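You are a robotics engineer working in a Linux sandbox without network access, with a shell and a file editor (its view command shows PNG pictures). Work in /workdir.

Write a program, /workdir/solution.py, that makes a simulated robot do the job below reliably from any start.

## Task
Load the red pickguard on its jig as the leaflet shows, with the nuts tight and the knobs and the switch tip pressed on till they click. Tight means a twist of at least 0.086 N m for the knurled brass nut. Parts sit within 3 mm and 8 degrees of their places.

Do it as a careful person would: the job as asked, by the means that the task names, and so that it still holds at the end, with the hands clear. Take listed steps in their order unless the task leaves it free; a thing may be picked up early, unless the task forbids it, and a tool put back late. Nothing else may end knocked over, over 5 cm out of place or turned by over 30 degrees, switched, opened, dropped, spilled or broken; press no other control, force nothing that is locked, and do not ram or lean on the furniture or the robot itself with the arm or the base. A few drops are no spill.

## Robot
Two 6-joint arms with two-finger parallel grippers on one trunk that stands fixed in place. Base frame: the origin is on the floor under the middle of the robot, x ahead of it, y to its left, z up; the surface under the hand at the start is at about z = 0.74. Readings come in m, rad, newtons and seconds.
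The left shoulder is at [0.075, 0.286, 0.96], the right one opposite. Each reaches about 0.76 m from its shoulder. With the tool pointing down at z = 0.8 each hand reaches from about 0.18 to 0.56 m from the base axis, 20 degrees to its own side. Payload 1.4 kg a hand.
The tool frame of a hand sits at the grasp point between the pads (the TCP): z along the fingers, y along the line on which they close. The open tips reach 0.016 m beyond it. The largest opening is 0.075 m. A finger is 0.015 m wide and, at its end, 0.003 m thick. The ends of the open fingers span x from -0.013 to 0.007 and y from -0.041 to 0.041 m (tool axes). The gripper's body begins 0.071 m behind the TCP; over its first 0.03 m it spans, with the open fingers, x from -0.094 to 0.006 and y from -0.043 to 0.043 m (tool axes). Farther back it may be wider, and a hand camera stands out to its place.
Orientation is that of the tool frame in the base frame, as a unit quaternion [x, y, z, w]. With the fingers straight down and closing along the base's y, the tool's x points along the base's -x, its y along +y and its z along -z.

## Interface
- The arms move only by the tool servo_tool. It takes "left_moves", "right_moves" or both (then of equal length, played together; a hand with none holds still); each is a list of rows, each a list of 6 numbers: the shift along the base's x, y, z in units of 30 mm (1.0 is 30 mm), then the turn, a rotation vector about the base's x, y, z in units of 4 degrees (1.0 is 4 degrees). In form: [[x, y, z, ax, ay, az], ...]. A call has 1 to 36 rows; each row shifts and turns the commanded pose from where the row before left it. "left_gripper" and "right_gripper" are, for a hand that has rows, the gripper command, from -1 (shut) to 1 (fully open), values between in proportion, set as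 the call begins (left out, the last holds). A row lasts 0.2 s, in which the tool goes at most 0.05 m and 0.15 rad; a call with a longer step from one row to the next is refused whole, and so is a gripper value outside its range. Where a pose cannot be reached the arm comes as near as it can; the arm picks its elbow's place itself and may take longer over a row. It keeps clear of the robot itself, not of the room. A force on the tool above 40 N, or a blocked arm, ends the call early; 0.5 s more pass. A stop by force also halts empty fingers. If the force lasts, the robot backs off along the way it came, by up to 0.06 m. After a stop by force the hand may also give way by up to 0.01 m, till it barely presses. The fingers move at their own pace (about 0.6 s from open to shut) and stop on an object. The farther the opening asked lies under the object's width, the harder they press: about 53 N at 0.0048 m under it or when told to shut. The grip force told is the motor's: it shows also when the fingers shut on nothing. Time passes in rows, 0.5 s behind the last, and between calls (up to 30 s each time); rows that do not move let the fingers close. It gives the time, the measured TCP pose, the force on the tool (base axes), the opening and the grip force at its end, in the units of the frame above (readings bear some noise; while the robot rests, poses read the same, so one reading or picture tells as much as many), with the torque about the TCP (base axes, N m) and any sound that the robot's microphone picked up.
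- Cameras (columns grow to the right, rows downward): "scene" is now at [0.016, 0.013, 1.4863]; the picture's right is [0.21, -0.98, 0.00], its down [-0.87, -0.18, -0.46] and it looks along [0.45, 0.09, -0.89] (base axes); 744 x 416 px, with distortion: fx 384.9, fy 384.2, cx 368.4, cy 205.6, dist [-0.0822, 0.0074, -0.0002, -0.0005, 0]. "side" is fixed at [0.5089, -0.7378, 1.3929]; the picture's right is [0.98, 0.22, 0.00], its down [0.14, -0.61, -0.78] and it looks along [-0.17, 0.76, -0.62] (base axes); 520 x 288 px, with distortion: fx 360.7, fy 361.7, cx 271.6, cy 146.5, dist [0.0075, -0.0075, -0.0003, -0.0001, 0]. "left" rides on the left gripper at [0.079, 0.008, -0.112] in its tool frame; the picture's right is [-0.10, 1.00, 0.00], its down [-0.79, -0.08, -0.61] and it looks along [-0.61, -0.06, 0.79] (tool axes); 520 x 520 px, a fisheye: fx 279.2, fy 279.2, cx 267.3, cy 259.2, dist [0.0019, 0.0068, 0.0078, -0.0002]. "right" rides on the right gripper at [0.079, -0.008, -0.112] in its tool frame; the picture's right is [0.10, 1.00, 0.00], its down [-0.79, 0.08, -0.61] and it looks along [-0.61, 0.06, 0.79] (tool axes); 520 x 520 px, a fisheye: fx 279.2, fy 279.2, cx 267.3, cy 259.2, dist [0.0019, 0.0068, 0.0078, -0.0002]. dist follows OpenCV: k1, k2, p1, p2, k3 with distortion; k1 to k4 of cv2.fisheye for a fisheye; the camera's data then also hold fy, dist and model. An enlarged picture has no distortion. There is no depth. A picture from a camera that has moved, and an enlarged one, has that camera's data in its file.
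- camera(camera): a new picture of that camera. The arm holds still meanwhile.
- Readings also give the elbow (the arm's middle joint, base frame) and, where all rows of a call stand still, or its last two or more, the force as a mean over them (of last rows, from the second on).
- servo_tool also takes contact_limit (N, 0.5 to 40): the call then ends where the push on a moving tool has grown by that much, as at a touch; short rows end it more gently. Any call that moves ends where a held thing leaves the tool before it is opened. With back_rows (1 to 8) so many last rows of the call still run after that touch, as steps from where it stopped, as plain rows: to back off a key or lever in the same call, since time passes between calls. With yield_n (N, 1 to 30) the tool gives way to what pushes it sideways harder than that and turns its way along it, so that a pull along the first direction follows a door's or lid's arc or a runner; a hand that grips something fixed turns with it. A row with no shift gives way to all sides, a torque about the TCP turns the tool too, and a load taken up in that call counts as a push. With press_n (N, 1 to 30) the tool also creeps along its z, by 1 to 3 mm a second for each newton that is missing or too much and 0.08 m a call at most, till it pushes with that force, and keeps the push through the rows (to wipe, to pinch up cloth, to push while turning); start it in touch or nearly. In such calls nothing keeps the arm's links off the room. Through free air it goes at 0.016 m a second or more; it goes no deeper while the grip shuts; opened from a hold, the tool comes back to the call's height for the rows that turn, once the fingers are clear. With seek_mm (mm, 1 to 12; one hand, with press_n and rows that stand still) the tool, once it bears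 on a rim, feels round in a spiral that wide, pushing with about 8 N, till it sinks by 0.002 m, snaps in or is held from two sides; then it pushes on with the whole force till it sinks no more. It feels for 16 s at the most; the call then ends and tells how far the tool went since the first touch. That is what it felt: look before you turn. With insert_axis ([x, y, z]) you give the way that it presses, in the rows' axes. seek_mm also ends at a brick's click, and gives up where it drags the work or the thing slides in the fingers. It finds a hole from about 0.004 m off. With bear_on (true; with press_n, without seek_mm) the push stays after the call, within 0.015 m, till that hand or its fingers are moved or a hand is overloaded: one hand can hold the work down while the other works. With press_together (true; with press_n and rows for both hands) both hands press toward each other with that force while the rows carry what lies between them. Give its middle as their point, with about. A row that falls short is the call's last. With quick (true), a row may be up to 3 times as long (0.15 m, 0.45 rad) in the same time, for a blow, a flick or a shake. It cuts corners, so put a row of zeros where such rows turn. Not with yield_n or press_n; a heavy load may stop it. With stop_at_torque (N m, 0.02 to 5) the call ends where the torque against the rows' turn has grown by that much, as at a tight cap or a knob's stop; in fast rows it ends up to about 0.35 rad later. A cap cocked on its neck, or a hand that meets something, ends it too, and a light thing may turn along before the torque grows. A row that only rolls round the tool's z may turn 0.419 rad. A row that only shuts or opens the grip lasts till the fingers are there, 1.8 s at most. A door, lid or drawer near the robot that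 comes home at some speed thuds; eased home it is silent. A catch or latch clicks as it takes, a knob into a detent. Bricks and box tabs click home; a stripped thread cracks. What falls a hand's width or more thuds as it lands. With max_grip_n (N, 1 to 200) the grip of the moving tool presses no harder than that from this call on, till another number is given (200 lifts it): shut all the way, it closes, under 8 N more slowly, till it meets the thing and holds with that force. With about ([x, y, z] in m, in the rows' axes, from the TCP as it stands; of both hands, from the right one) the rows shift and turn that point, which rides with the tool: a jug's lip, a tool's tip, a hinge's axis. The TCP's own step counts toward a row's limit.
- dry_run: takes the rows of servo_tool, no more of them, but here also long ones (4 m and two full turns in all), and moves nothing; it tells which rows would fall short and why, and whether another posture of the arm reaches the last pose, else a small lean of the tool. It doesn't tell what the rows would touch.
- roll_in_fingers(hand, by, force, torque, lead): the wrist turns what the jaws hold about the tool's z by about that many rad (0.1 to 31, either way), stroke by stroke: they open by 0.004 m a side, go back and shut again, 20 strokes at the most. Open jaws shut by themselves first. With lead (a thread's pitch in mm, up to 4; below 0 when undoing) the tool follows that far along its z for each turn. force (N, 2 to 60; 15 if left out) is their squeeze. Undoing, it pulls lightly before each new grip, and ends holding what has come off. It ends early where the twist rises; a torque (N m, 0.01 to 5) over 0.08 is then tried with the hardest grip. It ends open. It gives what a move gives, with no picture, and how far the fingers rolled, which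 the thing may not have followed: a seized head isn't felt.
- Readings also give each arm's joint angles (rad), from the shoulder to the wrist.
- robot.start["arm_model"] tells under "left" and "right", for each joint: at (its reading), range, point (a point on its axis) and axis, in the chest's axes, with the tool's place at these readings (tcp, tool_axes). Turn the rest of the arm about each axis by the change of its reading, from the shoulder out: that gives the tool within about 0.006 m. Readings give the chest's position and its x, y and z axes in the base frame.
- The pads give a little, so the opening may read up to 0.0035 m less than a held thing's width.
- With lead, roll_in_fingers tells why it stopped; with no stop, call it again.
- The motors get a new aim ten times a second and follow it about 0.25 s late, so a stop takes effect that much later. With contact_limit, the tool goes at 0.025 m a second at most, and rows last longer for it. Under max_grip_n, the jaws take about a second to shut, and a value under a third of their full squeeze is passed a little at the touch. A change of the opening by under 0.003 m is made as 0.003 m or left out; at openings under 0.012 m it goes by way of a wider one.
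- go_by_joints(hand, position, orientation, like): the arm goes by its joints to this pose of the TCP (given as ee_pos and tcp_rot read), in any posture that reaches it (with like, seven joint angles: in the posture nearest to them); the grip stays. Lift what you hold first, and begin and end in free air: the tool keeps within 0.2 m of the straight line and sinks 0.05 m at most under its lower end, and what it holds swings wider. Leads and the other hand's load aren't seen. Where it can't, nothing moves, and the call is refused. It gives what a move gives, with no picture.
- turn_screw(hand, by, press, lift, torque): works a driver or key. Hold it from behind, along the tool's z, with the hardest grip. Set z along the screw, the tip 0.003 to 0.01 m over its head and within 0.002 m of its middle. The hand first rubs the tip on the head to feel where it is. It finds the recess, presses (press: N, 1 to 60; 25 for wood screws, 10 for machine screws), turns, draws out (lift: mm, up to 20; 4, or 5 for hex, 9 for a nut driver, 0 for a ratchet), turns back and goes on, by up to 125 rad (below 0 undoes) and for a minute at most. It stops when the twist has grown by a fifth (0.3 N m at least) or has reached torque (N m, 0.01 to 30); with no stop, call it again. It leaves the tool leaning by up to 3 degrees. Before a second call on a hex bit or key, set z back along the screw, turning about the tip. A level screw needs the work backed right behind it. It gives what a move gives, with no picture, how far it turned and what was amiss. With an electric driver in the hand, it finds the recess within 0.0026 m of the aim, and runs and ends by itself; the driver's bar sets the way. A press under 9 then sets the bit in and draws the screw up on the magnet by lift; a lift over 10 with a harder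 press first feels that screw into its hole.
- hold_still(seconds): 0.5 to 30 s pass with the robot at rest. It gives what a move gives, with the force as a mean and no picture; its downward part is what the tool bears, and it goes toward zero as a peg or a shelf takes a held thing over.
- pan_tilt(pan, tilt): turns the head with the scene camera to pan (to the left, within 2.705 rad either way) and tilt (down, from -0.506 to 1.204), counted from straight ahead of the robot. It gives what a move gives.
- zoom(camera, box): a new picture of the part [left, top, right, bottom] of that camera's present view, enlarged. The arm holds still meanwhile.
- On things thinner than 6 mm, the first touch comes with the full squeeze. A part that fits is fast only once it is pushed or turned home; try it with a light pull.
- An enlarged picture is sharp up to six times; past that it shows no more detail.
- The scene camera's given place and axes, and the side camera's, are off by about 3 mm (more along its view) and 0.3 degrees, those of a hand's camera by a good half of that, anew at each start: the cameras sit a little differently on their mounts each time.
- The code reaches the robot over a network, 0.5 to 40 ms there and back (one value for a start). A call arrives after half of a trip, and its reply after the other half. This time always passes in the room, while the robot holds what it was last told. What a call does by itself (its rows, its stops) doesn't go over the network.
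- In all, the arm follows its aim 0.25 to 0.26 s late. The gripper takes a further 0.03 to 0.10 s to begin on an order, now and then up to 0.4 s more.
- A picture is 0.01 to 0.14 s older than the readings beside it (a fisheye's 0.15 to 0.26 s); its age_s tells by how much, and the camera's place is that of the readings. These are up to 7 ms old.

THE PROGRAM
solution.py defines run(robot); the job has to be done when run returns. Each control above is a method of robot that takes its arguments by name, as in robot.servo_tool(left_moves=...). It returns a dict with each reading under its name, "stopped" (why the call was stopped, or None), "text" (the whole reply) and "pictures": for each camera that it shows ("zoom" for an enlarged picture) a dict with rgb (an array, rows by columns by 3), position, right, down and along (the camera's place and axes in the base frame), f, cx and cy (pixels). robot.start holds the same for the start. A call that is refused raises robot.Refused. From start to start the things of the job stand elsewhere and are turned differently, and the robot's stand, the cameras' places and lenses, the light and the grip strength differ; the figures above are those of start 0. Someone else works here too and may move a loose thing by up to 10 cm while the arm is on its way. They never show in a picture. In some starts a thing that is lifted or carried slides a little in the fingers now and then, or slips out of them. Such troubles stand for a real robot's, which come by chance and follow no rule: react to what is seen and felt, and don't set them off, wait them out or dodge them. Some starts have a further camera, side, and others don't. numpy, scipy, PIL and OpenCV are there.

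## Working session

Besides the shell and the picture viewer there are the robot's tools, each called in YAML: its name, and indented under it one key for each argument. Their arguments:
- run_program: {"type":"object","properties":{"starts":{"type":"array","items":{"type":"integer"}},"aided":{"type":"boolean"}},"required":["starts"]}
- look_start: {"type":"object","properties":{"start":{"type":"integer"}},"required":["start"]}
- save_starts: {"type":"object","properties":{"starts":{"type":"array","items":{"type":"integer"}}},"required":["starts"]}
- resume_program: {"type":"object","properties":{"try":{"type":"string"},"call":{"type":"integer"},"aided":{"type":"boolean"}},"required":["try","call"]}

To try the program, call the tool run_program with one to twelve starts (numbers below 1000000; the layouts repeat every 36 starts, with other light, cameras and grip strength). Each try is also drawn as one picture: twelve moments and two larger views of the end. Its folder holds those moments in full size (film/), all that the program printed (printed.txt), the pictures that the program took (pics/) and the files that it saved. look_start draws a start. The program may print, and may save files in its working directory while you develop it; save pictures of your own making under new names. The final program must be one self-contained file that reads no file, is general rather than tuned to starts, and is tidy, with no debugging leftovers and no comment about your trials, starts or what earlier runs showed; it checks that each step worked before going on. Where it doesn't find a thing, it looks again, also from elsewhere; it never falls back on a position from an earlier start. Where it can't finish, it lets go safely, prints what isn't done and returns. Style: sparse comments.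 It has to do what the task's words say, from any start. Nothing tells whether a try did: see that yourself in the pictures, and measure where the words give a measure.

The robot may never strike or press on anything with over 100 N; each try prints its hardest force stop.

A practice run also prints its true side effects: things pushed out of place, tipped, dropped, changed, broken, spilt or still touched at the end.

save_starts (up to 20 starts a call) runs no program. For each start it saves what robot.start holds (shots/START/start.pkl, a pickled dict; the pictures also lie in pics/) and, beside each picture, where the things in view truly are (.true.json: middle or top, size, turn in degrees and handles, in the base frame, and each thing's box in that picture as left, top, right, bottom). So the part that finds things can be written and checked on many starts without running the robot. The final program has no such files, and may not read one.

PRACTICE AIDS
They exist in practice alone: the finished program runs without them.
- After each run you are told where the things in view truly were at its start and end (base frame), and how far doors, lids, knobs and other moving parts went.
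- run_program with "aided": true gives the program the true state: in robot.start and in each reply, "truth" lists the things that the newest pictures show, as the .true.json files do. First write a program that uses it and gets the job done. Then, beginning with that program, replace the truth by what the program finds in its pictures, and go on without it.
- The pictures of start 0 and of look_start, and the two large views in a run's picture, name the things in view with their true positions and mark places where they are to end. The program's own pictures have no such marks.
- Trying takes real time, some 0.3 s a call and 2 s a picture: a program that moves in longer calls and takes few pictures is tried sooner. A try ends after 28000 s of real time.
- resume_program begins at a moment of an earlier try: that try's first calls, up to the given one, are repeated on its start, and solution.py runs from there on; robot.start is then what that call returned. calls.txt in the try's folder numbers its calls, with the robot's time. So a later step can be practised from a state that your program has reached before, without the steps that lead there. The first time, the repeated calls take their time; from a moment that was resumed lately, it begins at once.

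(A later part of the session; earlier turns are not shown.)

```bash
cd /workdir/dev && wc -l *.py
```

```text
    36 armfit.py
    27 armfit2.py
    17 ba_guard.py
    76 ba_jig.py
    68 ba_part.py
    78 d_log.py
    34 d_x1.py
    36 fake.py
    24 kin0.py
    32 logs.py
    19 mont.py
   139 p0_kin.py
    68 p1_cam.py
   128 p2_shape.py
   117 p3_fit.py
   106 p4_things.py
    48 p5_find.py
   204 p6_arm.py
   180 p7_plan.py
   280 p8_job.py
     8 t1.py
    14 t2.py
    11 t3.py
    11 t4.py
    24 t5.py
    15 t6.py
    23 t7.py
    11 t_kin.py
    16 x1.py
    35 x2.py
    22 x3.py
    41 x4.py
    34 x5.py
    15 x6.py
    25 x7.py
    18 x8.py
    42 x_base.py
  2082 total
```

```bash
cd /workdir/dev && cat p0_kin.py p1_cam.py p2_shape.py p3_fit.py
```

```text
from collections import namedtuple

import numpy as np
import cv2
from scipy.optimize import least_squares
from scipy.spatial import ConvexHull
from scipy.spatial.transform import Rotation

PI = np.pi
SIDES = ("left", "right")
DOWN = np.diag([-1.0, 1.0, -1.0])


def rot(v):
    return Rotation.from_rotvec(np.array(v, float)).as_matrix()


def rotvec(R):
    return Rotation.from_matrix(R).as_rotvec()


def rot_z(a):
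    c, s = np.cos(a), np.sin(a)
    return np.array([[c, -s, 0], [s, c, 0], [0, 0, 1.0]])


def rot_y(a):
    c, s = np.cos(a), np.sin(a)
    return np.array([[c, 0, s], [0, 1.0, 0], [-s, 0, c]])


def rot_x(a):
    c, s = np.cos(a), np.sin(a)
    return np.array([[1.0, 0, 0], [0, c, -s], [0, s, c]])


def pose(p=(0, 0, 0), R=None):
    T = np.eye(4)
    T[:3, 3] = p
    if R is not None:
        T[:3, :3] = R
    return T


def flat_pose(x, y, z, yaw):
    return pose((x, y, z), rot_z(yaw))


def inv(T):
    return pose(-T[:3, :3].T @ T[:3, 3], T[:3, :3].T)


def apply(T, pts):
    return np.asarray(pts) @ T[:3, :3].T + T[:3, 3]


def shifted(T, d):
    return pose(T[:3, 3] + np.asarray(d), T[:3, :3])


def yaw_of(T):
    return np.arctan2(T[1, 0], T[0, 0])


def wrap(a, period=2 * PI):
    return (a + period / 2) % period - period / 2


def norm(v):
    return float(np.linalg.norm(v))


# Joint values used here: base yaw, shoulder, elbow, wrist pitch, wrist lean, wrist roll.
JOINT_LOW = np.array([-2.55, -1.535, 0.035, -1.535, -1.535, -2.059])
JOINT_HIGH = np.array([2.55, 2.059, 3.054, 1.535, 1.535, 2.059])
UPPER, FORE, FORE_BEND = 0.264, np.hypot(0.245, 0.06), np.arctan2(0.06, 0.245)
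WRIST_DROP, WRIST_IN_TOOL = 0.074, np.array([-0.044, 0.0, -0.1663])
ARM_ROOT = {"left": np.array([0.06, 0.3, 0.96]), "right": np.array([0.06, -0.3, 0.96])}


def arm_points(side, q):
    """Shoulder, elbow, wrist pitch joint and wrist centre, and the tool's pose."""
    Z = rot_z(q[0])
    bend, pitch = q[1] + q[2] - PI / 2 - FORE_BEND, q[1] + q[2] + q[3] - PI
    shoulder = ARM_ROOT[side] + Z @ [0.02, 0, 0]
    elbow = shoulder + Z @ [UPPER * np.sin(q[1]), 0, UPPER * np.cos(q[1])]
    knuckle = elbow + Z @ [FORE * np.cos(bend), 0, -FORE * np.sin(bend)]
    wrist = knuckle + Z @ rot_y(pitch) @ [0, 0, -WRIST_DROP]
    R = Z @ rot_y(pitch) @ rot_x(q[4]) @ rot_z(q[5]) @ DOWN
    return np.array([shoulder, elbow, knuckle, wrist]), pose(wrist - R @ WRIST_IN_TOOL, R)


def fk(side, q):
    return arm_points(side, q)[1]


def ik(side, T):
    """Joint values for one pose or a stack of poses; NaN where it is out of reach."""
    R = T[..., :3, :3]
    w = T[..., :3, 3] + R @ WRIST_IN_TOOL - ARM_ROOT[side]
    q1 = np.arctan2(w[..., 1], w[..., 0])
    c, s = np.cos(q1)[..., None], np.sin(q1)[..., None]
    M = R @ DOWN
    m0, m1, m2 = c * M[..., 0, :] + s * M[..., 1, :], c * M[..., 1, :] - s * M[..., 0, :], M[..., 2, :]
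    pitch = np.arctan2(m0[..., 2], m2[..., 2])
    q5 = np.arcsin(np.clip(-m1[..., 2], -1, 1))
    q6 = np.arctan2(m1[..., 0], m1[..., 1])
    r = np.hypot(w[..., 0], w[..., 1]) - 0.02 + WRIST_DROP * np.sin(pitch)
    h = w[..., 2] + WRIST_DROP * np.cos(pitch)
    with np.errstate(invalid="ignore"):
        bend = np.arccos((r * r + h * h - UPPER ** 2 - FORE ** 2) / (2 * UPPER * FORE))
    q2 = np.arctan2(r, h) - np.arctan2(FORE * np.sin(bend), UPPER + FORE * np.cos(bend))
    q3 = bend + FORE_BEND
    return np.stack([q1, q2, q3, pitch + PI - q2 - q3, q5, q6], -1)


def joint_margin(q):
    """Distance to the nearest joint stop or to the stretched elbow; -1 where out of reach."""
    m = np.minimum(q - JOINT_LOW, JOINT_HIGH - q).min(-1)
    return np.nan_to_num(np.minimum(m, 0.5 * (q[..., 2] - FORE_BEND - 0.2)), nan=-1.0)


def jacobian(side, q, point=(0, 0, 0)):
    """Motion of a point given in the tool's axes, and the tool's turn, for each joint."""
    (shoulder, elbow, knuckle, wrist), T = arm_points(side, q)
    Z = rot_z(q[0])
    axes = np.array([Z[:, 2], Z[:, 1], Z[:, 1], Z[:, 1], Z @ rot_y(q[1] + q[2] + q[3] - PI)[:, 0], -T[:3, 2]])
    origins = np.array([ARM_ROOT[side], shoulder, elbow, knuckle, wrist, wrist])
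    return np.vstack([np.cross(axes, apply(T, point) - origins).T, axes.T])


def gravity_torque(side, q):
    (shoulder, elbow, knuckle, wrist), T = arm_points(side, q)
    centres = np.array([(shoulder + elbow) / 2, (elbow + knuckle) / 2, (knuckle + wrist) / 2, wrist,
                        apply(T, [-0.04, 0, -0.09])])
    weights = 9.81 * np.array([1.2, 1.0, 0.45, 0.4, 0.75])
    ahead = rot_z(q[0])[:, 0]
    pitching = [weights[k:] @ ((centres[k:] - joint) @ ahead) for k, joint in enumerate((shoulder, elbow, knuckle))]
    return np.r_[0, pitching, -weights[4] * jacobian(side, q, [-0.04, 0, -0.09])[2, 4:]]


class View:
    """A picture with its lens and the camera's pose (x right, y down, z along the view)."""

    def __init__(self, data):
        self.rgb = np.ascontiguousarray(data["rgb"])
        self.h, self.w = self.rgb.shape[:2]
        axes = np.array([data["right"], data["down"], data["along"]], float).T
        self.T = pose(data["position"], Rotation.from_matrix(axes).as_matrix())
        self.f = np.array([data["f"], data.get("fy", data["f"])], float)
        self.c = np.array([data["cx"], data["cy"]], float)
        self.model = data.get("model")
        self.dist = np.array(data.get("dist", np.zeros(5)), float)
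        self.tool = None

    def pixels(self, pts):
        """Pixels of points given in the camera's own axes."""
        k = self.dist
        if self.model == "fisheye":
            r = np.maximum(np.hypot(pts[..., 0], pts[..., 1]), 1e-9)
            t = np.arctan2(r, pts[..., 2])
            t2 = t * t
            xy = pts[..., :2] * (t * (1 + t2 * (k[0] + t2 * (k[1] + t2 * (k[2] + t2 * k[3])))) / r)[..., None]
        else:
            xy = pts[..., :2] / np.maximum(pts[..., 2:], 1e-3)
            if self.model:
                r2 = np.minimum((xy * xy).sum(-1, keepdims=True), 3.0)
                xy = xy * (1 + r2 * (k[0] + r2 * k[1]))
        return xy * self.f + self.c

    def project(self, pts):
        return self.pixels(apply(inv(self.T), pts))

    def inside(self, uv, border=0):
        return ((uv[..., 0] >= border) & (uv[..., 0] <= self.w - 1 - border)
                & (uv[..., 1] >= border) & (uv[..., 1] <= self.h - 1 - border))

    def on_plane(self, uv, z):
        """Where the rays of these pixels of an enlarged picture meet a level plane."""
        xy = (np.asarray(uv, float) - self.c) / self.f
        rays = np.concatenate([xy, np.ones_like(xy[..., :1])], -1) @ self.T[:3, :3].T
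        return self.T[:3, 3] + rays * ((z - self.T[2, 3]) / rays[..., 2:])

    def sample(self, uv, image=None):
        uv = np.asarray(uv, np.float32)
        grid = uv if uv.ndim == 3 else uv[None]
        out = cv2.remap(self.rgb if image is None else image, grid[..., 0], grid[..., 1],
                        cv2.INTER_LINEAR, borderMode=cv2.BORDER_REPLICATE)
        return out if uv.ndim == 3 else out[0]


def level_view(views, z, low, high, cell):
    """Pictures from one place joined into one that looks straight down on a part of the plane at z."""
    eye = views[0].T[:3, 3]
    rows, columns = np.ceil((np.array(high) - low) / cell).astype(int)
    flat = View(dict(rgb=np.zeros((rows, columns, 3), np.uint8), position=eye, right=[0, -1, 0], down=[-1, 0, 0],
                     along=[0, 0, -1], f=(eye[2] - z) / cell, cx=(high[1] - eye[1]) / cell, cy=(high[0] - eye[0]) / cell))
    pts = flat.on_plane(np.stack(np.meshgrid(np.arange(columns), np.arange(rows)), -1), z).astype(np.float32)
    total, weights = np.zeros((rows, columns, 3), np.float32), np.zeros((rows, columns), np.float32)
    for view in views:
        uv = view.project(pts).astype(np.float32)
        weight = np.clip(np.minimum(uv, [view.w - 1, view.h - 1] - uv).min(-1), 0, 40).astype(np.float32) ** 2
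        total += view.sample(uv) * weight[..., None]
        weights += weight
    flat.rgb, flat.covered = (total / np.maximum(weights, 1e-6)[..., None] + 0.5).astype(np.uint8), weights > 0
    flat.cell = cell
    return flat


MM = 0.001


def ring(r, n=24, centre=(0, 0), start=0.0):
    a = start + np.arange(n) * 2 * PI / n
    return np.c_[centre[0] + r * np.cos(a), centre[1] + r * np.sin(a)]


def rectangle(x0, x1, y0, y1):
    return np.array([[x0, y0], [x1, y0], [x1, y1], [x0, y1]], float)


def box(length, width):
    return rectangle(-length / 2, length / 2, -width / 2, width / 2)


def stadium(length, width, n=10):
    a = np.linspace(-PI / 2, PI / 2, n + 1)
    end = np.c_[(length - width) / 2 + width / 2 * np.cos(a), width / 2 * np.sin(a)]
    return np.vstack([end, -end])


def tapered(half_length, half_width, straight, end):
    half = np.array([[straight, -half_width], [half_length, -end], [half_length, end], [straight, half_width]])
    return np.vstack([half, -half])


def placed(outline, x, y, degrees=0.0):
    return outline @ rot_z(np.radians(degrees))[:2, :2].T + [x, y]


def raised(outline, z):
    return np.c_[outline, np.full(len(outline), z)]


def loft(*levels):
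    return np.array([raised(outline, z) for outline, z in levels])


def prism(outline, z0, z1):
    return loft((outline, z0), (outline, z1))


def lathe(*profile, n=28):
    return loft(*[(ring(r, n), z) for r, z in profile])


def unit(v):
    return v / np.linalg.norm(v, axis=-1, keepdims=True)


def line_samples(a, b, step, polarity, face1, face2, crease):
    """Rows of position, direction, polarity, the two faces' normals and a flag for sharp edges."""
    n = max(1, int(norm(b - a) / step + 0.437))
    margin = 0.06 if n > 1 else 0.0
    return [np.r_[(a + (b - a) * s) * MM, unit(b - a), polarity, face1, face2, crease]
            for s in margin + (1 - 2 * margin) * (np.arange(n) + 0.5) / n]


def mark(outline, z, polarity=0, step=2.0, closed=True, face=(0, 0, 1)):
    """Edges of an anticlockwise outline on a level face; polarity +1 if it is brighter inside, -1 if darker."""
    pts = raised(outline, z)
    pairs = zip(pts, np.roll(pts, -1, 0) if closed else pts[1:])
    return np.array([row for a, b in pairs for row in line_samples(a, b, step, polarity * face[2], face, face, 1)])


def side_normals(body):
    return unit(np.cross(np.roll(body, -1, 1)[:-1] - body[:-1], body[1:] - body[:-1]))


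def body_edges(body, step, creases):
    n = body.shape[1]
    faces = np.vstack([np.tile([0, 0, -1.0], (1, n, 1)), side_normals(body), np.tile([0, 0, 1.0], (1, n, 1))])
    rows = []
    for level, pts in enumerate(body):
        for i in range(n):
            pairs = [(pts[(i + 1) % n], faces[level, i], faces[level + 1, i])]
            if level + 1 < len(body):
                pairs.append((body[level + 1, i], faces[level + 1, i - 1], faces[level + 1, i]))
            for end, one, two in pairs:
                rows += line_samples(pts[i], end, step, 0, one, two, creases and one @ two < 0.6)
    return np.array(rows)


class Solid:
    """A convex body as the planes round it, from its corners in mm."""

    def __init__(self, corners):
        self.corners = np.reshape(corners, (-1, 3)) * MM
        planes = np.unique(ConvexHull(self.corners).equations.round(7), axis=0)
        self.normals, self.offsets = planes[:, :3], -planes[:, 3]

    def distance(self, pts):
        return (pts @ self.normals.T - self.offsets).max(-1)

    def hides(self, eye, pts, grow=-0.00005):
        depth = self.offsets + grow - pts @ self.normals.T
        speed = (eye - pts) @ self.normals.T
        speed[np.abs(speed) < 1e-12] = 1e-12
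        t = depth / speed
        return np.where(speed < 0, t, 0).max(1, initial=0) < np.where(speed > 0, t, 1).min(1, initial=1)


class Shape:
    """A thing's convex bodies with the edges that a camera can see on it; bulk only takes up room."""

    def __init__(self, bodies, marks=(), bulk=(), step=2.0, creases=True):
        self.solids = [Solid(body) for body in list(bodies) + list(bulk)]
        self.edges = np.vstack([body_edges(body, step, creases) for body in bodies] + list(marks))
        self.corners = np.vstack([solid.corners for solid in self.solids])
        self.centre = (self.corners.min(0) + self.corners.max(0)) / 2
        self.radius = np.linalg.norm(self.corners - self.centre, axis=1).max()

    def hides(self, eye, pts, grow=-0.00005):
        hidden = np.zeros(len(pts), bool)
        near = np.linalg.norm(np.cross(unit(pts - eye), self.centre - eye), axis=1) < self.radius + 0.002
        if near.any():
            hidden[near] = np.any([solid.hides(eye, pts[near], grow) for solid in self.solids], 0)
        return hidden

    def shown(self, eye):
        """Which edge samples can be seen from this point in the shape's own axes."""
        e = self.edges
        one, two = (((eye - e[:, :3]) * e[:, k:k + 3]).sum(1) > 0 for k in (7, 10))
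        keep = np.flatnonzero((one != two) | (one & (e[:, 13] > 0)))
        return keep[~self.hides(eye, e[keep, :3])]


def tones(view, blur):
    """Smoothed brightness and two colour differences, on a scale where equal ratios count alike."""
    cache = view.__dict__.setdefault("tones", {})
    if blur not in cache:
        image = np.log(cv2.GaussianBlur(view.rgb.astype(np.float32), (0, 0), blur) + 25)
        mix = np.array([[0.33, 0.42, 0.25], [0.8, 0, -0.8], [0.5, -1.0, 0.5]], np.float32)
        cache[blur] = cv2.transform(image, mix)
    return cache[blur]


def image_edges(view, C, samples):
    """Pixels and inward image normals of edge samples whose frame lies at C in the camera's."""
    uv = view.pixels(apply(C, samples[:, :3]))
    along = view.pixels(apply(C, samples[:, :3] + 1e-4 * samples[:, 3:6])) - uv
    along /= np.maximum(np.linalg.norm(along, axis=1, keepdims=True), 1e-9)
    return uv, np.c_[along[:, 1], -along[:, 0]]


def contrast(gradient, polarity):
    plain = np.sqrt((gradient ** 2).sum(-1))
    return np.where(polarity == 0, plain, np.maximum(gradient[..., 0] * polarity, 0))


def find_edges(view, uv, normal, polarity, reach):
    """How far along each normal the best edge lies, and its strength from 0 to 1."""
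    step = max(1.0, reach / 10)
    blur = 0.7 if step < 1.3 else 1.5 if step < 2.6 else 3.0
    offsets = np.arange(-np.ceil(reach / step) - 2, np.ceil(reach / step) + 3) * step
    line = uv[:, None] + normal[:, None] * offsets[:, None]
    side = normal[:, None, ::-1] * [1.2, -1.2] * step
    profile = sum(view.sample(line + k * side, tones(view, blur)) for k in (-1, 0, 1)) / 3
    response = contrast(profile[:, 2:] - profile[:, :-2], polarity[:, None])
    left, middle, right = response[:, :-2], response[:, 1:-1], response[:, 2:]
    strength = middle / (middle + 0.08)
    merit = strength * np.exp(-0.7 * (offsets[2:-2] / reach) ** 2) * ((middle >= left) & (middle > right))
    rows, best = np.arange(len(uv)), merit.argmax(1)
    a, b, c = left[rows, best], middle[rows, best], right[rows, best]
    fraction = np.clip(0.5 * (a - c) / np.minimum(a - 2 * b + c, -1e-6), -0.5, 0.5)
    return offsets[2:-2][best] + fraction * step, strength[rows, best] * (merit[rows, best] > 0)


def nudge(x):
    return pose(x[:3], rot(x[3:]))


def difference(A, B):
    """The small motion, in A's axes, that leads from A to B."""
    D = inv(A) @ B
    return np.r_[D[:3, 3], rotvec(D[:3, :3])]


Fit = namedtuple("Fit", "pose support count info")


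def fit_pose(views, edges, start, prior, sigma, reaches=(10, 6, 4, 2.5, 2.5), scatter=3.0):
    """Moves a pose till its edges lie on those in the pictures, held near prior by sigma.

    edges(view, pose) gives the samples that can be seen; sigma is in the prior's axes."""
    T = start
    stiffness = np.diag(1 / np.array(sigma, float) ** 2) if np.ndim(sigma) == 1 else sigma
    support, count, info = 0.0, 0, np.zeros((6, 6))
    for reach in reaches:
        found = []
        for view in views:
            samples = edges(view, T)
            uv, normal = image_edges(view, inv(view.T) @ T, samples)
            keep = view.inside(uv, 3)
            if keep.sum() > 3:
                samples, uv, normal = samples[keep], uv[keep], normal[keep]
                offset, strength = find_edges(view, uv, normal, samples[:, 6], reach)
                C = inv(view.T) @ T
                slopes = [((view.pixels(apply(C @ nudge(d), samples[:, :3])) - uv) * normal).sum(1) / 1e-5
                          for d in np.eye(6) * 1e-5]
                found.append(np.column_stack([offset, strength] + slopes))
        if not found:
            break
        found = np.vstack(found)
        offset, strength, J = found[:, 0], found[:, 1], found[:, 2:]
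        pull, x = difference(T, prior), np.zeros(6)
        for width in reach * np.array([1.0, 0.6, 0.4, 0.3, 0.25, 0.25]):
            weight = strength ** 2 / (1 + ((offset - J @ x) / width) ** 2) ** 2 / (scatter * reach * 0.15) ** 2
            info = (J * weight[:, None]).T @ J
            x = np.linalg.solve(info + stiffness, J.T @ (weight * offset) + stiffness @ pull)
        T = T @ nudge(x)
        support, count = float(np.mean(strength * np.exp(-0.5 * (offset - J @ x) ** 2))), len(found)
    return Fit(T, support, count, info)


def edge_maps(view, cell):
    """Coarse maps of edge strength for 16 directions: unsigned ones, then signed ones."""
    cache = view.__dict__.setdefault("maps", {})
    if cell not in cache:
        small = cv2.resize(tones(view, 0.7), None, fx=1 / cell, fy=1 / cell, interpolation=cv2.INTER_AREA)
        gx, gy = (cv2.Sobel(small, cv2.CV_32F, *d, scale=0.25) for d in ((1, 0), (0, 1)))
        along = [gx * np.cos(a) + gy * np.sin(a) for a in np.arange(16) * PI / 8]
        plain = [np.sqrt((g ** 2).sum(-1)) for g in along[:8]]
        maps = [plain[i] - 0.7 * plain[(i + 4) % 8] for i in range(8)] * 2
        maps += [g[..., 0] - 0.7 * np.abs(along[(i + 4) % 16][..., 0]) for i, g in enumerate(along)]
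        maps = np.maximum(np.array(maps, np.float32), 0)
        cache[cell] = maps / (maps + 0.1)
    return cache[cell]


def shift_scores(view, T, samples, cell, span):
    """How well the edges match when their image is shifted by up to span cells."""
    uv, normal = image_edges(view, inv(view.T) @ T, samples)
    maps = edge_maps(view, cell)
    layer = np.round(np.arctan2(normal[:, 1], normal[:, 0]) * 8 / PI + 8 * (samples[:, 6] < 0)).astype(int) % 16
    layer += 16 * (samples[:, 6] != 0)
    total, size = np.zeros((2 * span + 1,) * 2, np.float32), 2 * span + 1
    for k, (u, v) in zip(layer, np.round((uv + 0.5) / cell - 0.5).astype(int) - span):
        u0, v0 = max(u, 0), max(v, 0)
        patch = maps[k, v0:max(v + size, 0), u0:max(u + size, 0)]
        total[v0 - v:v0 - v + patch.shape[0], u0 - u:u0 - u + patch.shape[1]] += patch
    return total / max(len(samples), 1)
```

```bash
cd /workdir/dev && cat p4_things.py p5_find.py
```

```text
TABLE, JIG_TOP = 0.74, 0.769
POLES = (np.arange(6) - 2.5) * 10.35
COIL_SPOTS = [(82, 34, 90), (22, 34, 90), (-38, 34, 80)]
POT_SPOTS = [(-38, -39, -90), (-83, -49, -90), (-118, -75, -90)]
SWITCH_SPOT = (14, -58, 40)
PEGS = [(116, 78), (120, -46), (-30, -84), (-70, 88)]
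GUARD_FACE = np.array([
    [136.8, 87.7], [80.5, 99.3], [-85.7, 99.3], [-85.7, 75.8], [-64, 75.8], [-64, -7.2], [-108.8, -7.2],
    [-138.2, -38.6], [-138.2, -100.5], [24.5, -100.5], [74.6, -62.4], [136.8, -62.4], [136.8, -30.2],
    [119.4, 4.8], [107.1, 4.8], [107.1, 63.9], [136.8, 63.9]])


def jig_shape():
    marks = [mark(box(296, 220), 0, 1, 6.0), mark(rectangle(-127, -113, 11.3, 86.6), 0, 0, 5.0)]
    marks += [mark(placed(tapered(42.5, 11, 27.1, 4.3), *spot), 0, -1, 3.0) for spot in COIL_SPOTS]
    for spot in POT_SPOTS:
        marks += [mark(placed(ring(12.9, 12)[2:11], *spot), 0, -1, 3.0, closed=False),
                  mark(placed(rectangle(10, 19, -9.5, 9.5), *spot), 0, -1, 3.0, closed=False)]
    marks += [mark(placed(box(40.8, 12.8), *SWITCH_SPOT), 0, -1, 3.0)] + [mark(ring(7, 16, peg), 5) for peg in PEGS]
    return Shape([], marks, bulk=[prism(box(296, 220), -29, 0)] + [prism(ring(7, 12, peg), 0, 5) for peg in PEGS])


def guard_shape():
    marks = [mark(GUARD_FACE, 2.3, -1, 4.0), mark(placed(box(30, 4.4), *SWITCH_SPOT), 2.3)]
    marks += [mark(placed(stadium(71.8, 19.6, 6), *spot), 2.3, 0, 3.0) for spot in COIL_SPOTS]
    marks += [mark(ring(5.1, 12, spot[:2]), 2.3) for spot in POT_SPOTS]
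    pieces = [[0, 1, 2, 3, 16], [4, 5, 14, 15], [5, 6, 7, 8, 9, 10], [5, 10, 11, 12, 13]]
    return Shape([], marks, bulk=[prism(GUARD_FACE[piece], 0, 2.3) for piece in pieces])


# A grip: directions of closing in degrees, width, height of the fingertips, and places along the part, in mm.
Grip = namedtuple("Grip", "directions width tips places cost", defaults=((0,), 0.0))
Kind = namedtuple("Kind", "name shape period grips")
ROUND, ACROSS, LENGTHWISE = tuple(range(0, 360, 15)), (90, 270), (0, 180)

JIG = Kind("jig", jig_shape(), 2 * PI, ())
GUARD = Kind("pickguard", guard_shape(), 2 * PI, ())
COIL = Kind("coil", Shape(
    [prism(tapered(42, 10.5, 27, 4.2), 0, 2.5), prism(stadium(64.4, 13.3), 2.5, 16), prism(stadium(65.8, 14.8), 16, 17.8)],
    [mark(ring(2.6, 10, (x, 0)), 19.1, 1) for x in POLES], creases=False),
    PI, [Grip(ACROSS, 14.8, 8.5, (0, -12, 12)), Grip(LENGTHWISE, 65.8, 8.5, cost=0.3)])
COVER = Kind("cover", Shape([prism(stadium(70, 18.2), 0, 17.5)], [mark(ring(2.6, 10, (x, 0)), 17.9, -1) for x in POLES]),
             PI, [Grip(ACROSS, 18.2, 7, (0, -12, 12)), Grip(LENGTHWISE, 70, 8, cost=0.7)])
POT = Kind("pot", Shape(
    [lathe((12, 0), (12, 10.2)), lathe((11.8, 10.2), (11.8, 12.3)), prism(rectangle(6, 18.5, -9.1, 9.1), 9, 10.2),
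     lathe((4.75, 12.3), (4.75, 21), n=16), lathe((3, 21), (3, 34.6), (2.2, 35.6), n=12)]),
    2 * PI, [Grip(ROUND, 9.5, 13.5)])
SWITCH = Kind("switch", Shape(
    [prism(box(39.6, 11.6), 4, 19.5), prism(box(39.6, 11.6), 19.5, 28.7), prism(box(50, 11.9), 28.7, 30),
     prism(box(6.7, 2.2), 30, 37), lathe((1.45, 37), (1.45, 45.3), (0.5, 46.3), n=10)], bulk=[prism(box(38, 10), 0, 4)]),
    PI, [Grip(ACROSS, 11.8, 21, (0, -8, 8)), Grip(LENGTHWISE, 50, 24, cost=0.5)])
NUT = Kind("nut", Shape([lathe((6.9, 0), (7.5, 0.6), (7.5, 4.2), (6.9, 5))], [mark(ring(5, 16), 5, -1), mark(ring(7.5, 28), 4.2)]),
           0, [Grip(ROUND, 15, 0.6)])
KNOB = Kind("knob", Shape([lathe((9.5, 0), (9.5, 15.5), (8.25, 17.3), (4, 18.7))],
                          [mark(ring(9.5, 28), 15.5), mark(ring(8.25, 28), 17.3)]), 0, [Grip(ROUND, 19, 4)])
TIP = Kind("switch tip", Shape([lathe((5.5, 0), (5.5, 11.9), (4.8, 13.5), (2.5, 14.7), n=20)],
                               [mark(ring(2.4, 10), 0, face=(0, 0, -1))], step=1.5), 0, [Grip(ROUND, 11, 3)])


class Thing:
    def __init__(self, kind, T):
        self.kind, self.shape, self.pose = kind, kind.shape, T

    def centre(self):
        return apply(self.pose, self.shape.centre)


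FINGER_SIDE = np.array([[7, 16], [-3, 16], [-55, -36], [-94, -48], [-94, -71], [7, -71]], float)


def finger_thickness(x, z):
    return np.interp(16 - z, [0, 25, 60, 87], [3, 8, 27, 27])


def finger_solid():
    inner = [[x, 0, z] for x, z in FINGER_SIDE[[0, 1, 2, 5]]] + [[-55, 0, -71]]
    return Solid(inner + [[7, 3, 16], [-3, 3, 16], [7, 30, -45], [-55, 22, -45], [7, 30, -71]])


FINGER = finger_solid()
PALM = Solid(prism(rectangle(-96, 8, -65, 65), -220, -64))


def hand_hides(eye, pts, opening):
    """Which points, in the tool's axes, lie behind the fingers or the palm."""
    hidden = PALM.hides(eye, pts, 0.002)
    for flip in ([1, 1, 1], [1, -1, 1]):
        shift = [0, opening / 2, 0]
        hidden |= FINGER.hides(eye * flip - shift, pts * flip - shift, 0.0012)
    return hidden


def hand_points():
    """Points on the hand in mm, and for each how far it moves with the opening."""
    rim = np.vstack([np.linspace(a, b, n, endpoint=False) for a, b, n in zip(
        FINGER_SIDE, np.roll(FINGER_SIDE, -1, 0), (3, 9, 4, 2, 4, 1))] + [[[7, z] for z in (-45, -30, -15, -5, 3, 9, 13)]])
    fingers = [[x, s * y, z, s / 2] for x, z in rim for s in (1, -1) for y in (0, finger_thickness(x, z))]
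    body = [[x, y, z, 0] for x in (-94, -60, -27, 6) for y in (-43, -15, 15, 43) for z in (-71, -101)]
    body += [[x, y, z, 0] for z, r in ((-125, 32), (-165, 42), (-205, 45)) for x, y in ring(r, 8, (-44, 0))]
    body += [[x, y, z, 0] for x in (64, 94) for y in (-22, 0, 22) for z in (-103, -133)] + [[35, 0, -115, 0]]
    return np.array(fingers + body, float)


HAND = hand_points()


def visible_edges(view, thing, T, others):
    """The thing's edge samples at pose T that neither the other things nor the hand hide."""
    eye = view.T[:3, 3]
    edges = thing.shape.edges[thing.shape.shown(apply(inv(T), eye))]
    edges = edges[view.inside(view.project(apply(T, edges[:, :3])), -30)]
    pts = apply(T, edges[:, :3])
    hidden = np.zeros(len(pts), bool)
    for other in others:
        if other is not thing:
            back = inv(other.pose)
            hidden |= other.shape.hides(apply(back, eye), apply(back, pts), -0.0003 if other.kind is JIG else -0.00005)
    if view.tool is not None:
        back = inv(view.tool)
        hidden |= hand_hides(apply(back, eye), apply(back, pts), view.width)
    return edges[~hidden]


def carried(edges, T):
    return np.c_[apply(T, edges[:, :3]), edges[:, 3:6] @ T[:3, :3].T, edges[:, 6]]


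def best_shift(view, poses, edges, reach, cell=3):
    """The best match of one of these poses, slid along its level by up to reach; with its score."""
    best = (-1.0, None)
    for T in poses:
        samples = edges(view, T)
        if len(samples) < 8:
            continue
        middle = apply(T, samples[:, :3].mean(0))
        span = int(reach * view.f[0] / norm(middle - view.T[:3, 3]) / cell) + 1
        scores = cv2.GaussianBlur(shift_scores(view, T, samples[::1 + len(samples) // 250], cell, span), (0, 0), 0.7)
        row, column = np.unravel_index(scores.argmax(), scores.shape)
        if scores[row, column] > best[0]:
            there = view.on_plane(view.project(middle) + cell * np.array([column - span, row - span]), middle[2])
            best = (float(scores[row, column]), shifted(T, there - middle))
    return best


def turned(T, angle, about):
    return pose(about, rot_z(angle)) @ pose(-np.asarray(about)) @ T


def world_prior(T, shift, turn):
    """Stiffness in a pose's own axes for errors of these sizes along and about the base's."""
    R = np.kron(np.eye(2), T[:3, :3])
    return R.T @ np.diag(1 / np.r_[shift, turn] ** 2) @ R
```

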